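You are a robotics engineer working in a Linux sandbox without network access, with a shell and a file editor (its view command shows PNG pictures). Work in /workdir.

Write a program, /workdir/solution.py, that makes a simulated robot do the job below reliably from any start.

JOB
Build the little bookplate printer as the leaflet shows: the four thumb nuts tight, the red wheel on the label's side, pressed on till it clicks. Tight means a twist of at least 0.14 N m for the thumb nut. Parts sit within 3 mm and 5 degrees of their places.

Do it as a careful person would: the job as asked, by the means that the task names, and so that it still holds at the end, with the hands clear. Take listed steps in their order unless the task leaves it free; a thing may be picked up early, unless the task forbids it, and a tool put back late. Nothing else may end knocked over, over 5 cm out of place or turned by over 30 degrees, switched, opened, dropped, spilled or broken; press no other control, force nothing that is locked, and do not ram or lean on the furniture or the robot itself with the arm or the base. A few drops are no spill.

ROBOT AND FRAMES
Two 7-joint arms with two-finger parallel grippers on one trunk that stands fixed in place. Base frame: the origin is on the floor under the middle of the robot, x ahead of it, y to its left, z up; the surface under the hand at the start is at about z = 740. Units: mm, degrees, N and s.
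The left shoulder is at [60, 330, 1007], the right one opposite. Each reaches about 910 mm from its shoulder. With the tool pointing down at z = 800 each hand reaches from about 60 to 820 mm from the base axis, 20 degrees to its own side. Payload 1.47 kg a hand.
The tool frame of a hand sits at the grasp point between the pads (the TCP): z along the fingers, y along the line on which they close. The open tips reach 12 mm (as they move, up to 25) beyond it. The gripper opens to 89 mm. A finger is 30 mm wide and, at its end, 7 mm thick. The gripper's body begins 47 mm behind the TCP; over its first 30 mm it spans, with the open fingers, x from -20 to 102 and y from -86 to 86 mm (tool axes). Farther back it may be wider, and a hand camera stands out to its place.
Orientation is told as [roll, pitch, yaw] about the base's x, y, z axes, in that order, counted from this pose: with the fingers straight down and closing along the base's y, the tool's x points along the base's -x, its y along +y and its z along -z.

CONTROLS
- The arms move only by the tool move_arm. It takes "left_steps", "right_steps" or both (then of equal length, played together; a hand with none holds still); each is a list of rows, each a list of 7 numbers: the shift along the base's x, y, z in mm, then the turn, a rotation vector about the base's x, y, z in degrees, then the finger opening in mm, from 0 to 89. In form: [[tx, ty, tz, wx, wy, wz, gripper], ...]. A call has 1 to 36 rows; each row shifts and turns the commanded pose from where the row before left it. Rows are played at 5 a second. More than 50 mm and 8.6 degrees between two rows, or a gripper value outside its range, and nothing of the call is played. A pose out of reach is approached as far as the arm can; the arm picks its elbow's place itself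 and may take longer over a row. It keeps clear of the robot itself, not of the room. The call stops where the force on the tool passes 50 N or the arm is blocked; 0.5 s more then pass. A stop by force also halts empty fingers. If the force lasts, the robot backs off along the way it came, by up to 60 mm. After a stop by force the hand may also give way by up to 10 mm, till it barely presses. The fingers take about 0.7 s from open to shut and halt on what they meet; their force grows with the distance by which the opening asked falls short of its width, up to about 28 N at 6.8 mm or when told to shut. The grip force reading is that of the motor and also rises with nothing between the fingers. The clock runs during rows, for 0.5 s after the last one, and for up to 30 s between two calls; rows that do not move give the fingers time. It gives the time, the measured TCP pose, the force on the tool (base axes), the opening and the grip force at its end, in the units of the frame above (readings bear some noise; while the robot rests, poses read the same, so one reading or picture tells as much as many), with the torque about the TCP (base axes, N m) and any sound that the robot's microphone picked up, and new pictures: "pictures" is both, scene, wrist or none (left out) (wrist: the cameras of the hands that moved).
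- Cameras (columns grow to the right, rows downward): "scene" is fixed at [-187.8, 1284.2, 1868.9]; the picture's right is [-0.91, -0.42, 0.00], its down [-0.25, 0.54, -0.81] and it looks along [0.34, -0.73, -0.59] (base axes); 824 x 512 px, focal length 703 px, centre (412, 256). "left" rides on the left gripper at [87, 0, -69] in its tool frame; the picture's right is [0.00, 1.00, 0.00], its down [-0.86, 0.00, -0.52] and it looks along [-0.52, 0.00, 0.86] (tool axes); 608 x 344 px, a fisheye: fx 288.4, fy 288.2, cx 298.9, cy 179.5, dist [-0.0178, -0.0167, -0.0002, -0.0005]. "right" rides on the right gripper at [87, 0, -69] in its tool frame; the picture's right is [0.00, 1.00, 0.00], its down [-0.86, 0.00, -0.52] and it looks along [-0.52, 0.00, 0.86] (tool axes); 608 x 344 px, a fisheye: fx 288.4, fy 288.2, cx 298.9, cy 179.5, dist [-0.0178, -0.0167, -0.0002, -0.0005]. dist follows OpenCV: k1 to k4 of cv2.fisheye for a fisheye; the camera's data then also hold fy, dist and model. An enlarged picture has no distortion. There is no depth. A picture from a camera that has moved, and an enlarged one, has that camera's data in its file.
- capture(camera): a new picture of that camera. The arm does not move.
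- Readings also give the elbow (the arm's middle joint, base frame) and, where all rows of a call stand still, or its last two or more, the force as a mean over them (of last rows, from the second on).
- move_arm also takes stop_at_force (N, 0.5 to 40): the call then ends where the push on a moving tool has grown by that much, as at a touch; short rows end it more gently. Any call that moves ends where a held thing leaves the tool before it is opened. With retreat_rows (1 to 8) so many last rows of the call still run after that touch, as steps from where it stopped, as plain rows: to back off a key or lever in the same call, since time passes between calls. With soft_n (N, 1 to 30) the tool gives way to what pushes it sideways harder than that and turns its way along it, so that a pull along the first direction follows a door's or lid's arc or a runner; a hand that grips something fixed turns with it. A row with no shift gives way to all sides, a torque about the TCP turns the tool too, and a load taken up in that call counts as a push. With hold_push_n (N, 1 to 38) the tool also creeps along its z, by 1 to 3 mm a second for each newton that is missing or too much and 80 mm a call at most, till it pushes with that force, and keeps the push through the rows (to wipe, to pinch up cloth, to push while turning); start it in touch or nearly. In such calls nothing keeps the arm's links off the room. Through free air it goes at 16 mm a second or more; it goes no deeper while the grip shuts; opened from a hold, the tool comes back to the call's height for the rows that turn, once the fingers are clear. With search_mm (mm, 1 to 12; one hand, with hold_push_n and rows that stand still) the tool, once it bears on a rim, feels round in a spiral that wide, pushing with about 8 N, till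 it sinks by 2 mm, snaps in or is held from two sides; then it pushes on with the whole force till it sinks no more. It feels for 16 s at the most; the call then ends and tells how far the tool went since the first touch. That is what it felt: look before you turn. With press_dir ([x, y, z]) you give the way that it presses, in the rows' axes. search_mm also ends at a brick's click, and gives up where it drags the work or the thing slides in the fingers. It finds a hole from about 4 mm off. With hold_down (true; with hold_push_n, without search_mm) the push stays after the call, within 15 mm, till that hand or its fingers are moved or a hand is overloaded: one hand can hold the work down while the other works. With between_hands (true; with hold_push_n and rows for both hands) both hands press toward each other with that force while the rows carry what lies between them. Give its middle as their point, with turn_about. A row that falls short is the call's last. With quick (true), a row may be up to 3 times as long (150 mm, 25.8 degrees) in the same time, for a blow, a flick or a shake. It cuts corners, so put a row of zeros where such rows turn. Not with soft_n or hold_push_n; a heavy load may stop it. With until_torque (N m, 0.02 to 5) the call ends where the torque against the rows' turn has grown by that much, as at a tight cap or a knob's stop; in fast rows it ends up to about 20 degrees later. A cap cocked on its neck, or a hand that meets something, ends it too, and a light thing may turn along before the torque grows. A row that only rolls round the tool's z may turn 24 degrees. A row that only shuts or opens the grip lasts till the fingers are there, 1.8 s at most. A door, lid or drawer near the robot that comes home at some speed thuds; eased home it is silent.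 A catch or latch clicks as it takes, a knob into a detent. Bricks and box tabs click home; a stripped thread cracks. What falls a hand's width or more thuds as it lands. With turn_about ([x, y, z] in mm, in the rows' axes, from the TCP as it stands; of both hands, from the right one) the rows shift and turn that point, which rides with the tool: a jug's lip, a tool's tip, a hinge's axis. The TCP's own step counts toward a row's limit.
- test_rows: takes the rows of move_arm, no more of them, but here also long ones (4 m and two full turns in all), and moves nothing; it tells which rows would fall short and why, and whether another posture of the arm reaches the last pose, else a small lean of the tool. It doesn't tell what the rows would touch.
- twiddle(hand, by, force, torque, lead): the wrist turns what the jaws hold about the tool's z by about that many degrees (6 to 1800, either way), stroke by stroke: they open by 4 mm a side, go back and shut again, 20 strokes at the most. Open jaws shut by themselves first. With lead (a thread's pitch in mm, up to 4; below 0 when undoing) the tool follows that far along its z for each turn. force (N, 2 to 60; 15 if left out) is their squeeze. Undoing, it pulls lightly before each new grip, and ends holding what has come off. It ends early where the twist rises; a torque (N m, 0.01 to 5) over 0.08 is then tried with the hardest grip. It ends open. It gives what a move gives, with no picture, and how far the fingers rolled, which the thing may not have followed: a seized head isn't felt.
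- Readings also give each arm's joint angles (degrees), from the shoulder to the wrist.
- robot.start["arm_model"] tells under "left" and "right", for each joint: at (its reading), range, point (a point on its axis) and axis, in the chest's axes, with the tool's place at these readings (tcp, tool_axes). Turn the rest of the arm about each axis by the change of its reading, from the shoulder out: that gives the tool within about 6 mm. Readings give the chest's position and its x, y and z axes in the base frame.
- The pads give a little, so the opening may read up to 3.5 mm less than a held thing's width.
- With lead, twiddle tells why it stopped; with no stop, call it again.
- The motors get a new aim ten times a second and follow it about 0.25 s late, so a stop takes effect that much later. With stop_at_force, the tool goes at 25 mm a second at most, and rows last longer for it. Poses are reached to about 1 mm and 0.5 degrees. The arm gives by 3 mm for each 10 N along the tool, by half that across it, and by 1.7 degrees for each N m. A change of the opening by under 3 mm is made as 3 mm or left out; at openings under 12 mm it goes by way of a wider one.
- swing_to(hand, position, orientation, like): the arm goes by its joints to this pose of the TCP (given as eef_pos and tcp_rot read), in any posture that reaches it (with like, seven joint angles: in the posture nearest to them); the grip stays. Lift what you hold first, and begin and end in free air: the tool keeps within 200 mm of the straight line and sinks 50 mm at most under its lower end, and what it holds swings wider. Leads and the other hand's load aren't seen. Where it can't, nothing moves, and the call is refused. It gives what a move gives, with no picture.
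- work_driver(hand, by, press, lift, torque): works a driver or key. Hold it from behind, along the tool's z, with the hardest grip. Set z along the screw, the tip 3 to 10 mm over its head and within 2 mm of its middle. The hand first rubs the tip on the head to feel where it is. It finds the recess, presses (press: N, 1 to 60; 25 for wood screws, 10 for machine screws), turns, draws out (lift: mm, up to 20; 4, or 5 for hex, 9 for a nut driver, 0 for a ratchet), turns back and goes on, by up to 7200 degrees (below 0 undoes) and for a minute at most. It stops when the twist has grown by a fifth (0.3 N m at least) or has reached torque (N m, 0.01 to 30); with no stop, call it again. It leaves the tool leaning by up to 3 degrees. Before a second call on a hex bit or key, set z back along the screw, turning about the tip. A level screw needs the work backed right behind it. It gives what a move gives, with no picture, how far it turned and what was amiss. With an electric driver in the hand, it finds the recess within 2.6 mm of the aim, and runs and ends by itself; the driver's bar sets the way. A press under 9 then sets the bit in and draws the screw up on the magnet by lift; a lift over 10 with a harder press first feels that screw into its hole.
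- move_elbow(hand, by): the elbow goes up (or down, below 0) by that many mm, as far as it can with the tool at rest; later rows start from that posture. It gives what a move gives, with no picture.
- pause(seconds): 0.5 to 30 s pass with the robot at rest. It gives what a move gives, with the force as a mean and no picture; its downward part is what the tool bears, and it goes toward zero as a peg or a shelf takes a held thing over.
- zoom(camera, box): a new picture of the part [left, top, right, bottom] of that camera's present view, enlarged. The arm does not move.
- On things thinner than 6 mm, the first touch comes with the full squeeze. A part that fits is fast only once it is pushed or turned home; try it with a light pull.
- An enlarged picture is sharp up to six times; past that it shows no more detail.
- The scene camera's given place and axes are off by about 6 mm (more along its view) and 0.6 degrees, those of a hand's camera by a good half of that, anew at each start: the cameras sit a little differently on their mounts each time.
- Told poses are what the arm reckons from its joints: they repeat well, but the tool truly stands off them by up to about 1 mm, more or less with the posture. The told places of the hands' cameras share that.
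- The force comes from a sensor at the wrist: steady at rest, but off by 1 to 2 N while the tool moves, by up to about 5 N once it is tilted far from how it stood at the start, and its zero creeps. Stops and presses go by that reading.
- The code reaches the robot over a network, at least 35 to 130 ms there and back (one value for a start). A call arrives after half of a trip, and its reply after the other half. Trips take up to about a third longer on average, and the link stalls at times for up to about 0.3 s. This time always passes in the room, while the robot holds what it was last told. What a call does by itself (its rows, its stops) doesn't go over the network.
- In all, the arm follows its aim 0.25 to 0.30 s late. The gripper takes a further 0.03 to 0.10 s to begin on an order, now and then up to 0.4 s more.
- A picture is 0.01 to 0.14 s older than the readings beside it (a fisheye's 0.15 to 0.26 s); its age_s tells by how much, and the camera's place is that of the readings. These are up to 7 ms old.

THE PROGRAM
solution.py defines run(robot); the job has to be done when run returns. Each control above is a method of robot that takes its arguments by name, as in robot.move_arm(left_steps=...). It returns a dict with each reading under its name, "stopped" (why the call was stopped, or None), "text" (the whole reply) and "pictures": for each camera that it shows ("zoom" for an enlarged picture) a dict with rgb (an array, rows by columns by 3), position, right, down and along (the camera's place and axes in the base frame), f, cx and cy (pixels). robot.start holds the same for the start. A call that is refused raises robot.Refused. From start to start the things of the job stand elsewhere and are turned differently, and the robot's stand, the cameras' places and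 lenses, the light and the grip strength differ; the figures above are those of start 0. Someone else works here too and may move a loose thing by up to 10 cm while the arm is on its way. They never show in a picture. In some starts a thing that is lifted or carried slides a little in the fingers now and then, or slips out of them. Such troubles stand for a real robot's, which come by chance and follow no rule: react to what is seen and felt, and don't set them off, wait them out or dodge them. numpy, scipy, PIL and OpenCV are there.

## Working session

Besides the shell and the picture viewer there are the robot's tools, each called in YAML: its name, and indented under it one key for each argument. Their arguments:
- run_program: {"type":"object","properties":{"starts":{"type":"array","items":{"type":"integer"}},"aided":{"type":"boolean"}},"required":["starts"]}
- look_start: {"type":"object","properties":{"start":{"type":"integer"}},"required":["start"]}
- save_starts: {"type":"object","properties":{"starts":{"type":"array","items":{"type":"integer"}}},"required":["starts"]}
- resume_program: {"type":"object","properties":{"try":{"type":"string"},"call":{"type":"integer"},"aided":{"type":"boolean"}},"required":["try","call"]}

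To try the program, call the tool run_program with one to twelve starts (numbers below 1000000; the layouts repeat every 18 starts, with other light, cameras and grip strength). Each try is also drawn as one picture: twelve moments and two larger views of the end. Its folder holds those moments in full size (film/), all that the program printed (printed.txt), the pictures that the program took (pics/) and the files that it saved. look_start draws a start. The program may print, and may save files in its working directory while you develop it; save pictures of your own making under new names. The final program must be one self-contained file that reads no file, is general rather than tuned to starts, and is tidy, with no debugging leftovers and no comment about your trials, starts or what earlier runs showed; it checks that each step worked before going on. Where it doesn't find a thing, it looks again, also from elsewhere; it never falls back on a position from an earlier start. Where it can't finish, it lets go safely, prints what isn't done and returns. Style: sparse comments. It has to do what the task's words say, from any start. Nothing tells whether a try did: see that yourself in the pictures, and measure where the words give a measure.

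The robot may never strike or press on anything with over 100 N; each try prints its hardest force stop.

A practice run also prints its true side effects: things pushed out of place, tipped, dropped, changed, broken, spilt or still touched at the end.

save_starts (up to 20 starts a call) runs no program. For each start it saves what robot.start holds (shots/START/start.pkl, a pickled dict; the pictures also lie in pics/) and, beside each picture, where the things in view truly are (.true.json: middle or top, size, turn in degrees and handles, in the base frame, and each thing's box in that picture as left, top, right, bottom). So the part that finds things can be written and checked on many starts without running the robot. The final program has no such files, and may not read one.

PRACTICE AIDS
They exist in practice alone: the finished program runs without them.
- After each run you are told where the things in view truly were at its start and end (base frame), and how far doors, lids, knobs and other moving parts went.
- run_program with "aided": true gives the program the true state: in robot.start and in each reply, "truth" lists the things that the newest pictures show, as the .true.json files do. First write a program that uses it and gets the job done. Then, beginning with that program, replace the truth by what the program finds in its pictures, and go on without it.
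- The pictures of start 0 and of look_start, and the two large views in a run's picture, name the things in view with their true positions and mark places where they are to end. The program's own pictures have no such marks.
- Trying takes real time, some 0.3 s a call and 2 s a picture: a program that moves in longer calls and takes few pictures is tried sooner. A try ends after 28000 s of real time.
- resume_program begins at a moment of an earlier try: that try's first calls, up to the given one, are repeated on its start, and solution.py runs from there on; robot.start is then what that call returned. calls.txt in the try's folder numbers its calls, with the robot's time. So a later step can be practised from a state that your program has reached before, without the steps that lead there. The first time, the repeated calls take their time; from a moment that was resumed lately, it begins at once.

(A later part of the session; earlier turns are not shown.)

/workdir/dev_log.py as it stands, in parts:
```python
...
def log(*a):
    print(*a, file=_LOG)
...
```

View /workdir/runs/021_start9/film.png

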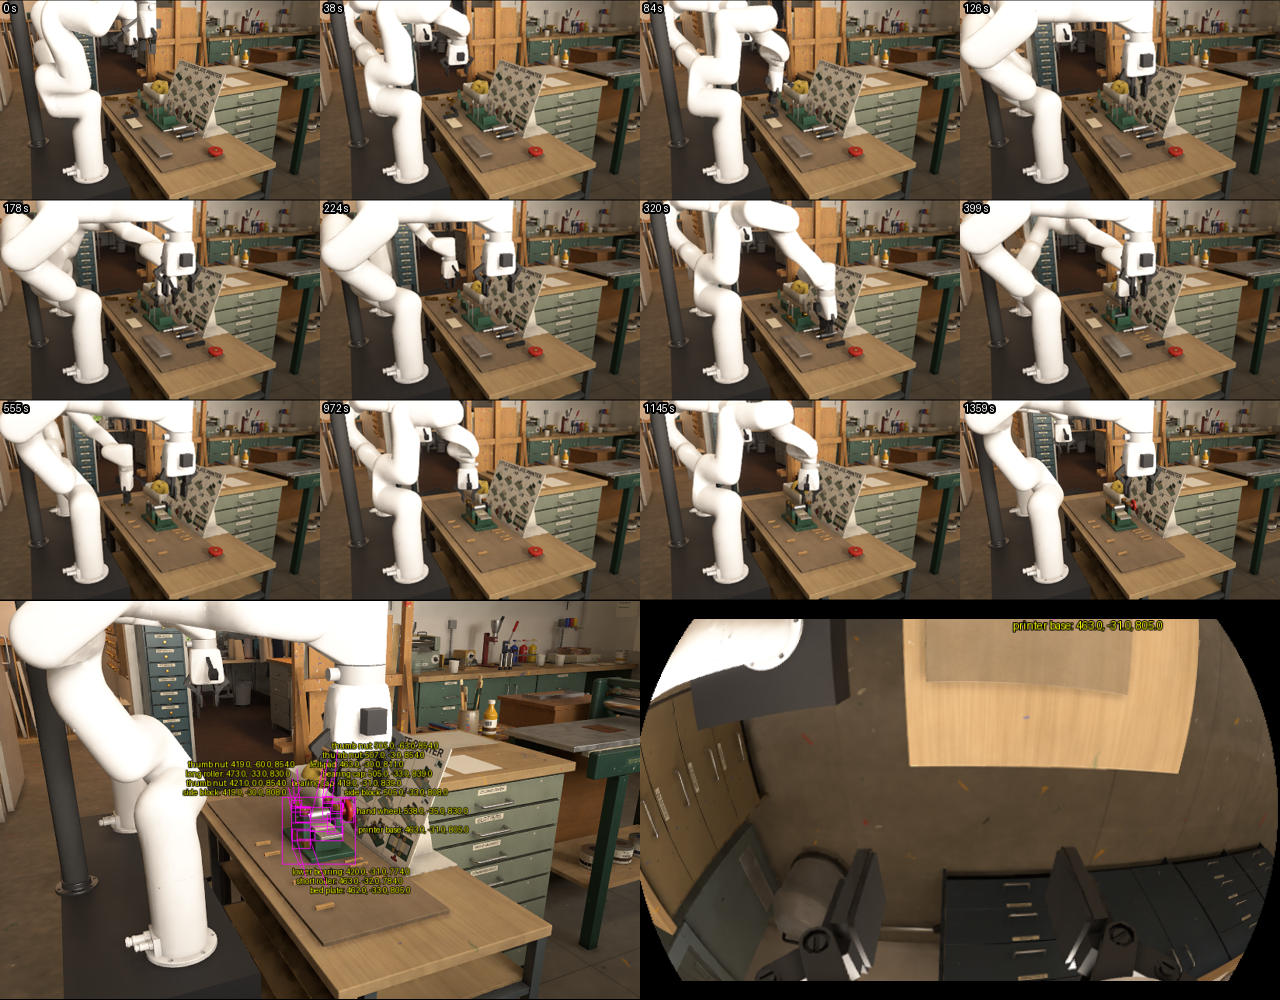

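```bash
cd /workdir; cat > tmp/lg.sh <<'E'
#!/bin/bash
# lg.sh run [pattern]: the log without raw readings
grep -vE '^ +[0-9.]+ [lr] \[|^  view|settle|^travel|^mat|^behind' /workdir/runs/$1/log.txt | cut -c1-${W:-170}
E
chmod +x tmp/lg.sh; tmp/lg.sh 021_start9 | grep -v "^find" | head -150
```

```text
calibrated left [ 84.96   0.42 -67.16] 0.9722105930700446 (0, 0, 0)
calibrated right [ 88.49  -5.23 -74.54] 0.9777275989904548 (2.5, 0, 0)
base [490.15 -35.52 748.97] [ -0.05  -0.05 -91.02] 0.86 tops (0.8923256521423658, 48)
label [np.float32(-0.10200389), np.float32(-0.102919154)]
aside cap [356.89  87.05 757.  ] [-0.  0.  1.] -> [ 500.61 -331.03  756.99] [0. 0. 1.] [0. 0. 1.] 7.3 2.5 right 16.0 pitch 10 10
look cap [357.02  87.93 757.  ] [0.13 0.88 0.  ] [ 0.   -0.   -0.05] 0.95 True
in hand cap [ 1.04 -0.09 -0.79] [-0.24  0.17 -0.03] 0.93
draw [-0.79 43.64 -0.82 46.34]
base [490.14 -35.34 749.35] [ 0.06 -0.03 89.04] 0.95 tops (0.9560513707498709, 24)
base [484.31 -34.   749.11] [ 0.01  0.02 90.41] 0.53 tops (0.2819943105528687, 36)
draw [-1.24 39.52 -1.24 38.82]
base [484.53 -34.1  749.55] [-0.05  0.04 88.38] 0.82 tops (0.9318181818181818, 44)
base [477.42 -34.34 749.24] [-0.07  0.03 89.79] 0.85 tops (1.0, 36)
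draw [-1.29 31.88 -1.3  32.65]
base [477.26 -34.23 749.05] [ 0.05  0.02 89.93] 0.94 tops (0.8899857209374508, 24)
base [474.4  -33.69 749.03] [ 0.03 -0.03 89.26] 0.96 tops (1.0, 36)
draw [-2.2  28.21 -2.21 30.23]
base [474.07 -33.66 749.1 ] [ 0.06 -0.   89.29] 0.95 tops (0.9230880898733934, 24)
base [470.99 -33.88 749.14] [ 0.04 -0.02 88.6 ] 0.96 tops (1.0, 36)
draw [-2.25 23.99 -2.3  27.59]
base [470.91 -33.55 749.04] [ 0.06  0.01 88.57] 0.94 tops (0.9031856724849114, 26)
base [469.87 -33.62 749.1 ] [ 0.04 -0.02 88.37] 0.96 tops (1.0, 36)
draw [-2.57 22.57 -2.64 26.72]
base [469.98 -33.72 749.2 ] [ 0.03 -0.01 88.38] 0.94 tops (0.907092255850633, 24)
base [467.78 -33.24 748.88] [ 0.06  0.02 88.  ] 0.96 tops (1.0, 36)
draw [-3.02 20.02 -3.12 25.05]
base [467.82 -33.29 749.07] [ 0.06  0.01 87.98] 0.94 tops (0.8984455664952596, 24)
base [463.18 -31.82 749.11] [ 0.05 -0.01 88.3 ] 0.96 tops (1.0, 40)
===== bearing
plan bearing ('5.7', array([441.85, 333.56, 760.  ]), 'left', array([-0. ,  0. , 27.7]), array([ 0.,  0., -1.]), (30, 30), 88)
look bearing [441.6  333.42 760.  ] [-0.25 -0.14  0.  ] [-0.    0.    0.14] 0.90 True
base [463.05 -31.64 748.88] [ 0.06  0.   88.14] 0.94 tops (0.625, 24)
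in hand bearing [-0.36  0.   -0.51] [-0.15 -0.44 -0.14] 0.96
lower bearing True 66.5
lower bearing True -13.5
base [463.52 -31.61 748.76] [ 0.05 -0.   88.15] 0.93 tops (0.6883691487212976, 48)
check bearing [-1.24 -0.28  0.  ] [-0.   -0.   -0.45] 0.93
STATE bearing1 clock 260.2
===== bearing
plan bearing None
aside bearing [338.78 409.53 760.  ] [ 0. -0.  1.] -> [399.2  368.77 760.01] [0. 0. 1.] [0. 0. 1.] 14.4 2.3 left 16.0 pitch 10 10
look bearing [339.11 409.74 760.  ] [0.33 0.21 0.  ] [-0.   -0.    0.21] 0.98 True
in hand bearing [ 0.3   0.02 -0.87] [-0.09 -0.04  0.03] 0.93
plan bearing ('5.0', array([399.2 , 368.77, 760.01]), 'left', array([-0. ,  0. , 27.7]), array([ 0.,  0., -1.]), (30, 30), 88)
look bearing [398.9 369.2 760. ] [-0.31  0.43 -0.01] [-0.    0.    0.27] 0.96 True
base [463.05 -31.91 749.06] [ 0.03 -0.05 88.43] 0.90 tops (0.9079705253243446, 24)
in hand bearing [ 0.12 -0.06 -1.02] [0.01 0.48 0.06] 0.97
lower bearing False 0.0
base [463.27 -32.08 749.15] [-0.03 -0.04 88.3 ] 0.91 tops (0.8847725813587507, 48)
check bearing [ 0.27 -0.14  0.01] [-0.   -0.   -0.78] 0.92
STATE bearing2 clock 305.5
===== short roller
plan short roller ('2.8', array([ 499.85, -250.43,  767.  ]), 'right', array([ 0. ,  0. , 15.7]), array([ 0.,  0., -1.]), (46, 46), 178)
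look short roller [ 499.14 -250.23  766.55] [-0.72  0.2  -0.45] [ 0.   -1.16 -0.07] 0.84 False
plan short roller ('2.1', array([ 499.14, -250.23,  766.55]), 'right', array([ 0. ,  0. , 15.7]), array([ 0.,  0., -1.]), (46, 46), 178)
look short roller [ 499.28 -250.08  766.7 ] [0.14 0.15 0.15] [-0.   -0.05 -0.02] 0.85 False
base [463.5  -32.09 748.82] [-0.01  0.05 88.13] 0.87 tops (0.7869229018688202, 24)
in hand short roller [ 0.36 -0.09 -0.66] [ 0.   -0.51 -0.  ] 0.82
lower short roller False 1.8
base [463.36 -31.95 748.77] [ 0.    0.02 88.18] 0.86 tops (0.8272780014408959, 36)
check short roller [0.01 0.83 0.01] [-0.   -0.    0.43] 0.78
STATE short_roller1 clock 337.3
===== block
plan block ('2.4', array([469.85, 174.13, 772.  ]), 'right', array([ 0. ,  0. , 35.2]), array([ 0.,  0., -1.]), (30, 30), 268)
look block [469.75 174.57 772.  ] [-0.09  0.44  0.  ] [-0.   -0.    0.17] 1.00 True
base [463.44 -31.89 749.08] [-0.03  0.04 88.16] 0.88 tops (0.9583333333333334, 24)
in hand block [ 0.13 -0.12 -0.33] [0.1  0.25 0.05] 0.98
lower block True 62.7
lower block False 1.0
base [463.5  -31.74 749.04] [-0.04  0.05 88.17] 0.79 tops (0.9979665291806062, 48)
check block [ 0.01 -0.02 -0.  ] [ 0.   -0.   -0.31] 0.92
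STATE block1 clock 367.9
===== block
plan block ('2.7', array([517.05, 386.41, 772.  ]), 'left', array([ 0. ,  0. , 35.2]), array([ 0.,  0., -1.]), (30, 30), 88)
look block [516.83 387.88 772.76] [-0.21  1.47  0.76] [ 0.55 -0.12 -0.02] 1.00 False
plan block ('2.8', array([516.83, 387.88, 772.76]), 'left', array([ 0. ,  0. , 35.2]), array([ 0.,  0., -1.]), (30, 30), 88)
look block [517.2  388.04 772.58] [ 0.37  0.15 -0.18] [ 0.07 -0.02  0.04] 1.00 False
base [463.33 -31.71 748.89] [ 0.   -0.04 88.41] 0.91 tops (0.805025568852822, 24)
in hand block [-0.28 -0.02 -0.04] [-0.02 -0.76  0.02] 0.99
lower block False 1.3
base [463.27 -32.19 749.11] [-0.03  0.   88.28] 0.79 tops (0.8899937930206457, 48)
check block [ 0.1  -0.52  0.  ] [-0.   -0.    0.12] 0.89
STATE block2 clock 402.4
===== plate
plan plate ('7.7', array([ 345.12, -270.94,  761.  ]), 'left', array([59.  ,  0.  , 18.93]), array([ 0.,  0., -1.]), (70, 70), 88)
look plate [ 344.97 -269.87  761.  ] [-0.15  1.08  0.  ] [ 0.    0.   -0.02] 0.95 True
base [463.22 -32.25 749.19] [-0.    0.   88.22] 0.74 tops (0.7542611761018634, 48)
in hand plate [ 0.07 -0.06 -1.21] [ 0.09  0.47 -0.11] 0.96
lower plate False 0.4
base [463.38 -32.42 748.93] [-0.02  0.04 88.17] 0.59 tops (0.7834832904239496, 48)
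check plate [-0.97  0.32 -0.  ] [ 0.   -0.    0.17] 1.00
STATE plate1 clock 425.8
===== felt
plan felt ('7.7', array([338.13, -11.26, 759.5 ]), 'right', array([59.  ,  0.  , 17.27]), array([ 0.,  0., -1.]), (66, 66), 268)
look felt [337.84 -10.33 760.91] [-0.29  0.93  1.41] [ 0.39 -0.01 -0.  ] 0.86 False
plan felt ('7.7', array([337.84, -10.33, 760.91]), 'right', array([59.  ,  0.  , 17.27]), array([ 0.,  0., -1.]), (66, 66), 268)
look felt [337.53 -10.38 760.76] [-0.31 -0.06 -0.15] [-0.   -0.08  0.  ] 0.87 False
base [463.72 -32.07 748.95] [-0.04  0.01 88.19] 0.92 tops (1.0, 12)
in hand felt [-0.96  0.45  0.28] [ 0.04 -0.77 -0.37] 0.82
lower felt False -0.5
base [463.64 -32.43 748.99] [-0.07  0.06 88.18] 0.90 tops (0.95, 40)
check felt [0.29 0.57 0.  ] [0.01 0.   0.17] 0.72
STATE felt1 clock 456.8
===== long roller
plan long roller ('7.2', array([ 499.84, -175.69,  767.  ]), 'left', array([ 0.  ,  2.73, 15.46]), array([ 0.  , -0.17, -0.98]), (46, 46), 178)
look long roller [ 498.84 -174.75  767.  ] [-1.    0.95  0.  ] [-0.    0.    0.24] 0.76 True
base [464.31 -31.46 748.89] [ 0.01 -0.02 88.49] 0.65 tops (0.625, 24)
in hand long roller [-0.87  0.03 -0.54] [ 0.    1.15 -0.15] 0.83
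lower long roller False 1.9
base [464.24 -31.65 748.86] [-0.04 -0.02 88.32] 0.77 tops (0.5, 36)
check long roller [-0.04 -0.87  0.01] [0.   0.   1.13] 0.75
STATE long_roller1 clock 490.0
===== cap
plan cap ('4.4', array([ 500.61, -331.03,  756.99]), 'right', array([ 0. ,  0. , 22.2]), array([ 0.,  0., -1.]), (30, 30), 268)
look cap [ 499.71 -330.26  757.  ] [-0.9   0.76  0.01] [-0.   -0.    0.21] 0.93 True
base [463.61 -31.87 748.95] [-0.02  0.04 88.11] 0.88 tops (0.9583333333333334, 24)
in hand cap [ 1.05 -0.17 -1.25] [-0.2   0.35  0.13] 0.94
lower cap False -0.4
base [463.37 -31.77 749.  ] [-0.02  0.04 88.11] 0.84 tops (1.0, 48)
check cap [-0.81 -0.33  0.01] [-0.   -0.   -0.44] 0.87
STATE cap1 clock 517.2
===== cap
plan cap ('4.9', array([404.51, 174.08, 757.  ]), 'right', array([ 0. ,  0. , 22.2]), array([ 0.,  0., -1.]), (30, 30), 268)
look cap [404.71 173.22 755.3 ] [ 0.2  -0.86 -1.7 ] [-1.37  1.77 -0.23] 0.90 False
plan cap ('5.7', array([404.71, 173.22, 755.3 ]), 'right', array([-0. ,  0. , 24.7]), array([ 0.,  0., -1.]), (30, 30), 268)
look cap [404.7  172.37 753.95] [-0.01 -0.85 -1.35] [-0.72 -0.18  0.14] 0.89 False
base [463.38 -31.75 748.97] [-0.03 -0.01 88.21] 0.88 tops (0.8333333333333334, 24)
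in hand cap [ 2.06 -0.15 -3.41] [-0.29  2.01  0.09] 0.80
lower cap True 4.6
lower cap True -1.4
base [463.57 -31.88 748.97] [-0.06 -0.01 88.21] 0.80 tops (0.934782670189937, 48)
check cap [ 0.25  0.56 -0.  ] [ 0.    0.   -0.42] 0.91
STATE cap2 clock 544.5
===== nut
plan nut ('2.7', array([354.88, 133.92, 757.5 ]), 'left', array([ 0.  ,  0.  , 20.11]), array([ 0.,  0., -1.]), (39.5, 39.5), 133)
look nut [354.96 135.   757.5 ] [0.08 1.09 0.  ] [-0.  0.  0.] 0.98 True
base [463.83 -31.39 748.91] [-0.   -0.   88.28] 0.98 tops (0.9345237113097135, 34)
in hand nut [-0.62 -0.08 -0.5 ] [-0.12  0.2   0.  ] 0.87
nut touch [-0.3   0.24  8.  ]
twiddled 3.9
twiddled 0.8
STATE nut1 clock 710.6
===== nut
plan nut ('2.8', array([413.91, 256.12, 757.5 ]), 'left', array([ 0.  ,  0.  , 20.11]), array([ 0.,  0., -1.]), (39.5, 39.5), 148)
look nut [413.93 257.11 757.5 ] [0.01 0.99 0.  ] [-0.  0.  0.] 0.98 True
base [463.51 -31.74 748.92] [ 0.01  0.02 88.09] 0.80 tops (0.8571428571428571, 28)
in hand nut [ 0.28 -0.06 -0.69] [-0.18  0.28  0.  ] 0.95
nut touch [0.17 0.42 8.49]
twiddled 5.4
twiddled 2.1
```

```bash
cd /workdir && awk '/^draw/{n++} n>=1 && n<=2' runs/021_start9/log.txt | cut -c1-250 | head -40; echo; awk '/^draw/{n++} n>=1 && n<=1' runs/021_start15/log.txt | cut -c1-250 | head -30; tmp/lg.sh 021_start15 | grep -E "^draw|^base|TROUB|find base"
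```

```text
draw [-0.79 43.64 -0.82 46.34]
travel right [ 330. -480. 1060.] cost 0 top 1060
    105.2 r [ 329.5 -480.4 1059.6] yaw 269.9 [-0.   0.2] F [-0.1  0.   0.4] M [ 0.   -0.01  0.01] gap 29.6 q [ 24 -45 -36 130 -24  89 -92] 
travel left [ 488.94 -103.51  873.83] cost 0 top 1060
    110.6 l [ 490.2 -103.5  873.9] yaw 88.8 [-0.   0.1] F [-0.1 -0.3  0.3] M [ 0.05 -0.01 -0.01] gap 81.9 q [ 35  33  13  88  -8  60 -41] 
  view 16 left [ 490.2 -103.5  873.9] 81.9
base [490.14 -35.34 749.35] [ 0.06 -0.03 89.04] 0.95 tops (0.9560513707498709, 24)
    112.2 l [ 488.7 -102.3  827.4] yaw 89.3 [ 0.2 -0. ] F [-0.1 -0.3  0.2] M [ 0.04 -0.01 -0.01] gap 81.9 q [ 35  36  12  91  -9  54 -40] 
    113.8 l [ 489.  -103.2  804.5] yaw 88.8 [-0.2  0.1] F [-0.1  0.   0. ] M [-0.01 -0.02  0.  ] gap 81.9 q [ 36  38  12  92 -10  51 -40] 
    115.0 l [ 488.7 -103.2  804.5] yaw 88.8 [-0.2  0.1] F [-0.1  0.3  1.1] M [ 0.03  0.76 -0.22] gap 68.0 q [ 36  38  12  92 -10  51 -40] 
    116.4 l [ 482.8 -103.7  804.9] yaw 94.5 [-0.5  0.4] F [16.4 -6.4 -0.5] M [-0.02  0.14 -1.12] gap 68.8 q [ 37  37  11  94  -9  50 -34] 
    117.2 l [ 482.7 -103.7  804.9] yaw 94.6 [-0.5  0.3] F [10.2 -2.8 -0.1] M [ 0.04  0.03 -1.04] gap 68.8 q [ 37  37  11  94  -9  50 -34] 
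    118.8 l [ 482.8 -103.8  804.9] yaw 94.7 [-0.5  0.3] F [-0.1 -0.4 -0.1] M [ 0.06 -0.01  0.  ] gap 81.6 q [ 37  37  11  94  -9  50 -34] 
    120.8 l [ 476.7 -103.3  885. ] yaw 96.2 [-0.1  0. ] F [-0.4 -0.6  0.1] M [ 0.09 -0.05  0.  ] gap 81.6 q [ 36  30  12  91  -7  60 -33] 
  view 17 left [ 476.7 -103.3  885. ] 81.6
base [484.31 -34.   749.11] [ 0.01  0.02 90.41] 0.53 tops (0.2819943105528687, 36)
draw [-1.24 39.52 -1.24 38.82]
travel left [ 330.  480. 1060.] cost 0 top 1060
    126.2 l [ 329.9  479.5 1059.6] yaw 90.5 [0.1 0. ] F [ 0.  -0.3  0.4] M [ 0.05  0.   -0.01] gap 81.6 q [   6  -38  -25  131  -15   84 -102] 
travel right [483.82  34.   873.83] cost 0 top 1060
    131.4 r [484.7  34.4 874.6] yaw -89.9 [-0.1 -0. ] F [ 0.1 -0.1  0.3] M [0.02 0.03 0.01] gap 81.9 q [ 50  23 -11 103   5  55 -53] 
  view 18 right [484.7  34.4 874.6] 81.9
base [484.53 -34.1  749.55] [-0.05  0.04 88.38] 0.82 tops (0.9318181818181818, 44)
    133.1 r [486.8  34.4 827.8] yaw 268.7 [ 0.1 -0.4] F [-0.3  0.   0.3] M [ 0.01 -0.03  0.01] gap 81.9 q [ 50  27 -10 105   6  49 -52] 
    134.7 r [486.5  33.7 804.2] yaw 268.1 [0.3 0.1] F [0.1 0.1 0.4] M [0.   0.01 0.  ] gap 81.9 q [ 49  29 -10 106   6  45 -52] 
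    135.9 r [486.6  33.4 803.9] yaw 268.2 [-0.   0.2] F [ 2.6 -1.1  1.4] M [0.05 0.7  0.16] gap 68.0 q [ 49  29  -9 106   7  45 -52] 
    137.3 r [477.6  35.5 804.2] yaw 262.8 [0.6 0.2] F [13.4  4.3  0.4] M [ 0.02 -0.08  0.98] gap 68.8 q [ 51  28 -10 108   7  44 -46] 
    138.1 r [477.6  35.6 804.2] yaw 262.7 [0.6 0.2] F [6.6 2.  0.3] M [-0.04 -0.17  0.9 ] gap 68.8 q [ 51  28 -10 108   7  44 -46] 
    139.7 r [477.6  35.6 804.2] yaw 262.7 [0.5 0.1] F [ 0.1 -0.1  0.3] M [0.02 0.02 0.  ] gap 81.6 q [ 51  28 -10 108   7  44 -46] 
    141.5 r [473.9  34.8 883.8] yaw 261.2 [0.1 0.3] F [-0.2  0.1  0.2] M [ 0.   -0.03  0.  ] gap 81.6 q [ 51  20 -11 105   5  55 -43] 
  view 19 right [473.9  34.8 883.8] 81.6
base [477.42 -34.34 749.24] [-0.07  0.03 89.79] 0.85 tops (1.0, 36)

draw [ 17.94 -39.04  17.94 -39.01]
travel right [ 684.5  -128.23  873.83] cost 0 top 912
    91.1 r [ 685.4 -127.7  874.4] yaw -89.9 [0. 0.] F [0.3 0.3 0.1] M [-0.04  0.04 -0.01] gap 82.1 q [ 34  45 -25  71  19  68 -82] 
  view 14 right [ 685.4 -127.7  874.4] 82.1
base [685.14 -59.78 748.83] [ -0.01   0.01 -90.  ] 0.95 tops (0.8026751146341363, 48)
    93.0 r [ 684.4 -127.1  827.7] yaw -89.9 [0. 0.] F [ 0.2  0.2 -0.2] M [-0.03  0.03  0.  ] gap 82.1 q [ 34  48 -24  74  20  62 -82] 
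    94.7 r [ 685.6 -128.   804. ] yaw -89.9 [0. 0.] F [ 0.   0.3 -0.3] M [-0.05  0.    0.  ] gap 82.1 q [ 33  50 -23  75  20  60 -82] 
    95.9 r [ 685.  -127.9  803.7] yaw -89.9 [-0.1  0.1] F [-0.4  0.  -0.4] M [ 0.1  -0.16 -0.06] gap 68.0 q [ 33  50 -23  75  20  60 -82] 
    97.4 r [ 677.  -133.4  803.6] yaw -85.4 [ 0.3 -0.2] F [15.8  0.1  0.1] M [-0.21  0.39 -0.88] gap 68.8 q [ 35  48 -24  79  21  58 -88] 
    98.3 r [ 676.6 -133.5  803.8] yaw -85.0 [-0.1 -0.3] F [ 6.1 -3.   0.1] M [-0.02 -0.68 -0.6 ] gap 68.8 q [ 35  48 -24  78  20  58 -88] 
    100.2 r [ 676.9 -134.8  803.3] yaw -83.1 [0.  0.9] F [ 7.1 16.6 -0.2] M [ 0.15 -0.02 -0.35] gap 68.8 q [ 33  47 -23  79  21  58 -91] 
    101.0 r [ 676.2 -136.   803.4] yaw -82.7 [0.  0.7] F [ 7.4 13.  -0.1] M [ 0.02  0.74 -0.01] gap 68.8 q [ 34  47 -23  79  20  58 -91] 
    103.1 r [ 676.1 -136.2  803.4] yaw -82.7 [0.  0.7] F [ 0.2  0.3 -0.4] M [-0.04  0.03  0.  ] gap 81.5 q [ 33  47 -23  79  20  58 -91] 
    105.0 r [ 676.1 -147.5  884.4] yaw -83.2 [0.2 0. ] F [ 0.1  0.4 -0.4] M [-0.06  0.01  0.  ] gap 81.5 q [ 33  41 -24  76  17  66 -89] 
  view 15 right [ 676.1 -147.5  884.4] 81.5
base [672.48 -63.14 748.99] [ -0.01  -0.02 -88.39] 0.42 tops (0.16127453744411469, 44)
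TROUBLE the base is not where it was
    106.7 r [ 676.  -147.6  884.1] yaw -83.2 [0.1 0. ] F [ 0.2  0.3 -0.5] M [-0.04  0.02  0.  ] gap 81.5 q [ 33  41 -24  76  17  66 -89] 
    108.1 r [ 676.  -147.6  914.2] yaw -83.2 [0.1 0. ] F [ 0.2  0.3 -0.6] M [-0.03  0.02  0.  ] gap 81.5 q [ 33  39 -24  73  16  70 -89] 
    109.0 r [ 676.  -147.6  914.1] yaw -83.2 [0.1 0. ] F [ 0.2  0.3 -0.5] M [-0.05  0.02  0.  ] gap 81.5 q [ 33  39 -24  73  16  70 -89] 
travel right [ 581.61   -9.38 1000.93] cost 0 top 1001
    111.9 r [ 582.    -9.7 1001.4] yaw 269.9 [-0.2 12. ] F [-0.5  0.1 -0.1] M [-0.01 -0.08 -0.03] gap 88.7 q [ 44  24 -22  83  21  71 -71] 
  view 16 right [ 582.    -9.7 1001.4] 88.7
travel right [ 681.8  -129.38 1000.93] cost 0 top 1001
    114.5 r [ 681.7 -129.3 1000.6] yaw 270.0 [ 0.2 11.8] F [ 0.2  0.5 -0.2] M [-0.06  0.02 -0.01] gap 88.7 q [ 28  37 -24  63  26  81 -85] 
  view 17 right [ 681.7 -129.3 1000.6] 88.7
travel right [ 582.   -249.38 1000.93] cost 0 top 1001
    117.1 r [ 582.3 -248.8 1000.7] yaw -89.9 [-0.1 12.2] F [0.3 0.2 0. ] M [-0.03  0.04 -0.01] gap 88.7 q [ 29  11 -28 100  18  71 -94] 
  view 18 right [ 582.3 -248.8 1000.7] 88.7
travel right [ 682.2  -369.38 1000.94] cost 0 top 1001
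find base [684.51 -58.93 749.  ] merit 1.50 filled 0.54 share 0.69 True 1760
base [684.4  -60.24 748.46] [ -0.06   0.   -89.92] 0.84 tops (0.8471637694165111, 48)
draw [ 17.94 -39.04  17.94 -39.01]
base [685.14 -59.78 748.83] [ -0.01   0.01 -90.  ] 0.95 tops (0.8026751146341363, 48)
base [672.48 -63.14 748.99] [ -0.01  -0.02 -88.39] 0.42 tops (0.16127453744411469, 44)
TROUBLE the base is not where it was
find base [678.06 -61.19 749.  ] merit 1.52 filled 0.51 share 0.69 True 1702
draw [ 18.52 -34.96  18.38 -28.82]
base [678.65 -62.73 748.8 ] [ -0.     0.03 -92.47] 0.95 tops (0.7938683166479071, 48)
base [665.55 -65.05 748.99] [ -0.02  -0.01 -90.01] 0.37 tops (0.2245040876282887, 44)
TROUBLE the base is not where it was
find base [671.53 -64.81 749.  ] merit 1.50 filled 0.55 share 0.73 True 1671
draw [ 15.89 -30.85  15.37 -18.9 ]
base [671.72 -66.35 748.93] [ -0.     0.01 -94.99] 0.96 tops (0.8369854688644409, 48)
base [658.25 -69.33 748.98] [  0.01  -0.01 -92.57] 0.32 tops (0.22174008252720037, 48)
TROUBLE the base is not where it was
find base [664.53 -67.89 749.  ] merit 1.42 filled 0.44 share 0.73 True 1678
draw [ 13.32 -26.55  12.15  -8.7 ]
base [665.1  -69.38 748.94] [  0.02   0.04 -97.52] 0.95 tops (0.8652931712567806, 48)
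base [656.95 -71.7  748.98] [  0.04   0.03 -98.11] 0.53 tops (0.16666419914967956, 42)
draw [  8.79 -20.21   7.4   -0.81]
base [659.18 -71.68 748.93] [  0.02   0.04 -99.78] 0.97 tops (0.8932868633419275, 48)
base [654.02 -73.05 748.83] [   0.04    0.03 -101.72] 0.94 tops (0.8806695500586895, 47)
draw [  8.27 -21.31   5.39   6.53]
base [654.16 -73.17 748.92] [   0.03    0.03 -101.72] 0.96 tops (0.9453646553059419, 48)
base [643.48 -74.41 749.03] [ -0.    -0.01 -99.83] 0.44 tops (0.11593180235164861, 48)
TROUBLE the base is not where it was
find base [648.37 -73.42 749.  ] merit 1.50 filled 0.52 share 0.75 True 1716
draw [  7.36 -18.03   3.4   14.57]
base [648.68 -74.28 748.89] [   0.03    0.02 -103.91] 0.94 tops (0.9154416049520174, 48)
base [638.19 -75.32 749.  ] [  -0.01   -0.01 -101.01] 0.42 tops (0.16898304938028255, 48)
TROUBLE the base is not where it was
find base [643.6  -75.13 749.  ] merit 1.49 filled 0.52 share 0.70 True 1723
draw [  5.   -15.64   0.03  20.77]
base [643.89 -75.36 748.9 ] [  -0.01    0.02 -105.43] 0.89 tops (0.9453305254379908, 48)
base [651.44 -76.58 749.01] [  -0.01    0.01 -102.06] 0.36 tops (0.07285563409742382, 36)
TROUBLE the base is not where it was
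find base [646.57 -73.81 749.  ] merit 1.51 filled 0.55 share 0.76 True 1684
draw [  7.45 -19.43   1.69  19.72]
base [646.74 -74.72 748.93] [  -0.      0.04 -106.64] 0.84 tops (0.9772727272727273, 44)
base [647.41 -74.89 748.91] [  -0.05    0.01 -106.9 ] 0.88 tops (1.0, 31)
draw [  6.76 -20.82   0.82  18.93]
base [647.52 -74.82 748.76] [   0.03    0.03 -106.92] 0.93 tops (0.9166666666666666, 48)
base [632.05 -74.57 748.99] [   0.01    0.01 -101.06] 0.29 tops (0.10871882053713004, 48)
TROUBLE the base is not where it was
find base [641.7  -74.75 749.  ] merit 1.48 filled 0.43 share 0.75 True 1685
draw [  5.74 -17.3   -1.52  26.56]
base [642.01 -75.83 748.81] [  -0.02    0.02 -108.88] 0.88 tops (1.0, 46)
base [645.4  -76.19 749.11] [   0.     -0.01 -100.97] 0.47 tops (0.21644443107975853, 36)
TROUBLE the base is not where it was
```

```bash
cd /workdir && awk '/^STATE cap1/{n++} n>=1' runs/021_start0/log.txt | cut -c1-260 | head -24; echo ......; tmp/lg.sh 021_start16 | grep -vE "^find (bearing|cap|nut|wheel|long|base)" | awk '/===== felt/{n++} n>=1' | head -60
```

```text
STATE cap1 clock 348.1
===== cap
plan cap None
aside cap [397.3  392.24 748.  ] [ 0. -1. -0.] -> [509.96 239.52 759.62] [ 0.   -0.47  0.88] [0. 0. 1.] 29.5 16.1 left 84.0 pitch 30 32
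travel left [397.69 432.06 822.97] cost 0 top 916
    358.0 l [396.8 432.3 823.8] yaw 269.4 [  0.18 -29.7 ] F [-0.3  0.2  0. ] M [-0.05 -0.04  0.  ] gap 88.7 q [ -4   4 -26 139  32  58  36] 
  view 68 left [396.8 432.3 823.8] 88.7
   settle cap 0.97 0.90f 0.77 0.63f 0.73 0.65f 0.86 0.78f 240
look cap [398.41 393.1  748.78] [1.11 0.86 0.78] [ 0.86 -0.15  0.27] 0.97 False
plan cap None
aside cap [398.41 393.1  748.78] [ 0.   -1.    0.02] -> [509.96 239.52 759.62] [ 0.   -0.47  0.88] [0. 0. 1.] 28.7 15.8 left 84.0 pitch 30 31
travel left [398.44 435.51 822.25] cost 0 top 824
    362.2 l [398.4 435.2 822.8] yaw 269.9 [ -0.09 -30.4 ] F [-0.2  0.3  0. ] M [-0.05 -0.02 -0.01] gap 88.7 q [ -5   5 -27 138  33  59  35] 
  view 69 left [398.4 435.2 822.8] 88.7
   settle cap 0.99 0.84f 0.77 0.56f 0.74 0.56f 0.87 0.68f 240
look cap [398.19 392.93 748.92] [-0.23 -0.17  0.13] [-0.1   0.05 -0.03] 0.99 False
    364.2 l [397.7 412.4 782.1] yaw 269.4 [  0.27 -29.8 ] F [-0.1  0.4  0.1] M [-0.07 -0.02 -0.01] gap 88.7 q [ -3  10 -24 142  40  52  31] 
    365.9 l [398.5 399.7 762. ] yaw 269.9 [  0.18 -29.8 ] F [-0.2  0.3 -0.1] M [-0.07 -0.03 -0.01] gap 88.7 q [  1  13 -25 142  45  50  28] 
    367.1 l [398.5 399.8 762.3] yaw 269.9 [  0.18 -29.8 ] F [-0.2  0.5  0.7] M [-0.09 -0.03  0.  ] gap 84.0 q [  1  13 -25 142  45  50  28] 
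    368.8 l [398.2 400.3 790. ] yaw 269.9 [  0.18 -29.8 ] F [-0.2  0.4 -0.7] M [-0.08 -0.04 -0.01] gap 84.0 q [  1   8 -27 143  40  52  33] 
travel left [501.6  239.52 797.13] cost 3 top 800
    374.1 l [501.4 239.  797. ] yaw 180.2 [-0.09 30.9 ] F [-0.9 -0.3 -0.6] M [ 0.01 -0.11  0.  ] gap 84.0 q [  26   12  -21  137 -120   -1  127] 
  view 70 left [501.4 239.  797. ] 84.0
in hand cap [-0.19  0.05  0.81] [ 0.17 -1.84  0.04] 0.97
......
===== felt
plan felt ('8.0', array([488.43,  89.09, 759.5 ]), 'left', array([59.  ,  0.  , 17.27]), array([ 0.,  0., -1.]), (66, 66), 90)
look felt [487.85  89.89 759.5 ] [-0.58  0.8   0.  ] [-0.    0.   -0.06] 0.87 True
base [634.84  89.86 748.9 ] [  0.02   0.02 -90.14] 0.93 tops (1.0, 12)
in hand felt [-0.13  0.2  -1.01] [ 0.41  0.45 -0.25] 0.87
lower felt False 1.1
base [634.87  89.92 749.01] [ -0.01   0.02 -90.16] 0.90 tops (0.9576008292761716, 44)
check felt [2.09 0.7  0.01] [0.   0.   0.22] 0.64
TROUBLE the felt is not in its place
find felt [714.81  28.37 789.87] merit 1.05 filled 0.27 share 0.55 False 2500
plan felt None
aside felt [714.81  28.37 789.87] [-0.45 -0.85  0.26] -> [490.38 248.37 774.7 ] [ 0. -1.  0.] [ 0. -1.  0.] 11.6 3.1 right 5.0 pitch 18 18
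look felt [721.2   38.78 787.31] [ 6.39 10.41 -2.56] [-1.41 -7.85 -5.13] 0.39 False
TROUBLE the felt is not where it was
find felt [627.82 -79.14 769.68] merit 1.19 filled 0.60 share 0.48 False 2500
plan felt None
aside felt [627.82 -79.14 769.68] [ 0.08 -0.91 -0.41] -> [489.86 -31.63 774.7 ] [ 0. -1.  0.] [ 0. -1.  0.] 23.1 11.5 right 5.0 pitch 38 25
look felt [633.84 -74.7  772.61] [6.02 4.44 2.93] [0.15 1.59 2.09] 0.65 False
TROUBLE the fingers met something
find felt [632.35 -81.85 763.41] merit 1.10 filled 0.39 share 0.52 False 2500
plan felt None
aside felt [632.35 -81.85 763.41] [ 0.07 -0.98 -0.19] -> [489.86 -31.63 774.7 ] [ 0. -1.  0.] [ 0. -1.  0.] 8.6 2.9 right 5.0 pitch 11 4
look felt [640.28 -76.68 762.57] [ 7.93  5.17 -0.84] [-0.92 -2.97  2.11] 0.57 False
TROUBLE -4.0 is not a number from 0 to 89
find felt [631.87 -77.96 767.79] merit 1.11 filled 0.49 share 0.47 False 2500
plan felt None
aside felt [631.87 -77.96 767.79] [-0.11  0.99 -0.07] -> [489.86 -31.63 774.7 ] [0. 1. 0.] [0. 1. 0.] 4.2 1.4 right 5.0 pitch 4 6
look felt [618.84 -78.39 767.65] [-13.03  -0.43  -0.14] [ 0.67 -5.15  1.88] 0.44 False
TROUBLE the felt is not where it was
find felt [676.28 -74.28 770.42] merit 1.02 filled 0.52 share 0.42 False 2500
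find felt [657.54 -75.56 764.74] merit 1.03 filled 0.49 share 0.41 False 2500
find felt [604.17 139.36 750.21] merit 1.30 filled 0.13 share 0.89 False 2500
plan felt None
TROUBLE no felt could be taken up
find felt [653.51 -79.74 768.72] merit 1.12 filled 0.51 share 0.42 False 2500
plan felt None
aside felt [653.51 -79.74 768.72] [0.07 0.99 0.14] -> [489.86 -31.63 774.7 ] [0. 1. 0.] [0. 1. 0.] 5.8 2.4 right 5.0 pitch 8 4
look felt [645.35 -78.6  766.71] [-8.16  1.15 -2.02] [ 3.83 -5.59  3.07] 0.53 False
TROUBLE -4.0 is not a number from 0 to 89
find felt [632.99 -73.21 779.43] merit 1.02 filled 0.54 share 0.39 False 2500
find felt [656.37 -75.8  774.06] merit 1.09 filled 0.60 share 0.36 False 2500
find felt [626.77 139.65 749.09] merit 1.19 filled 0.29 share 0.92 False 2500
plan felt None
TROUBLE no felt could be taken up
```

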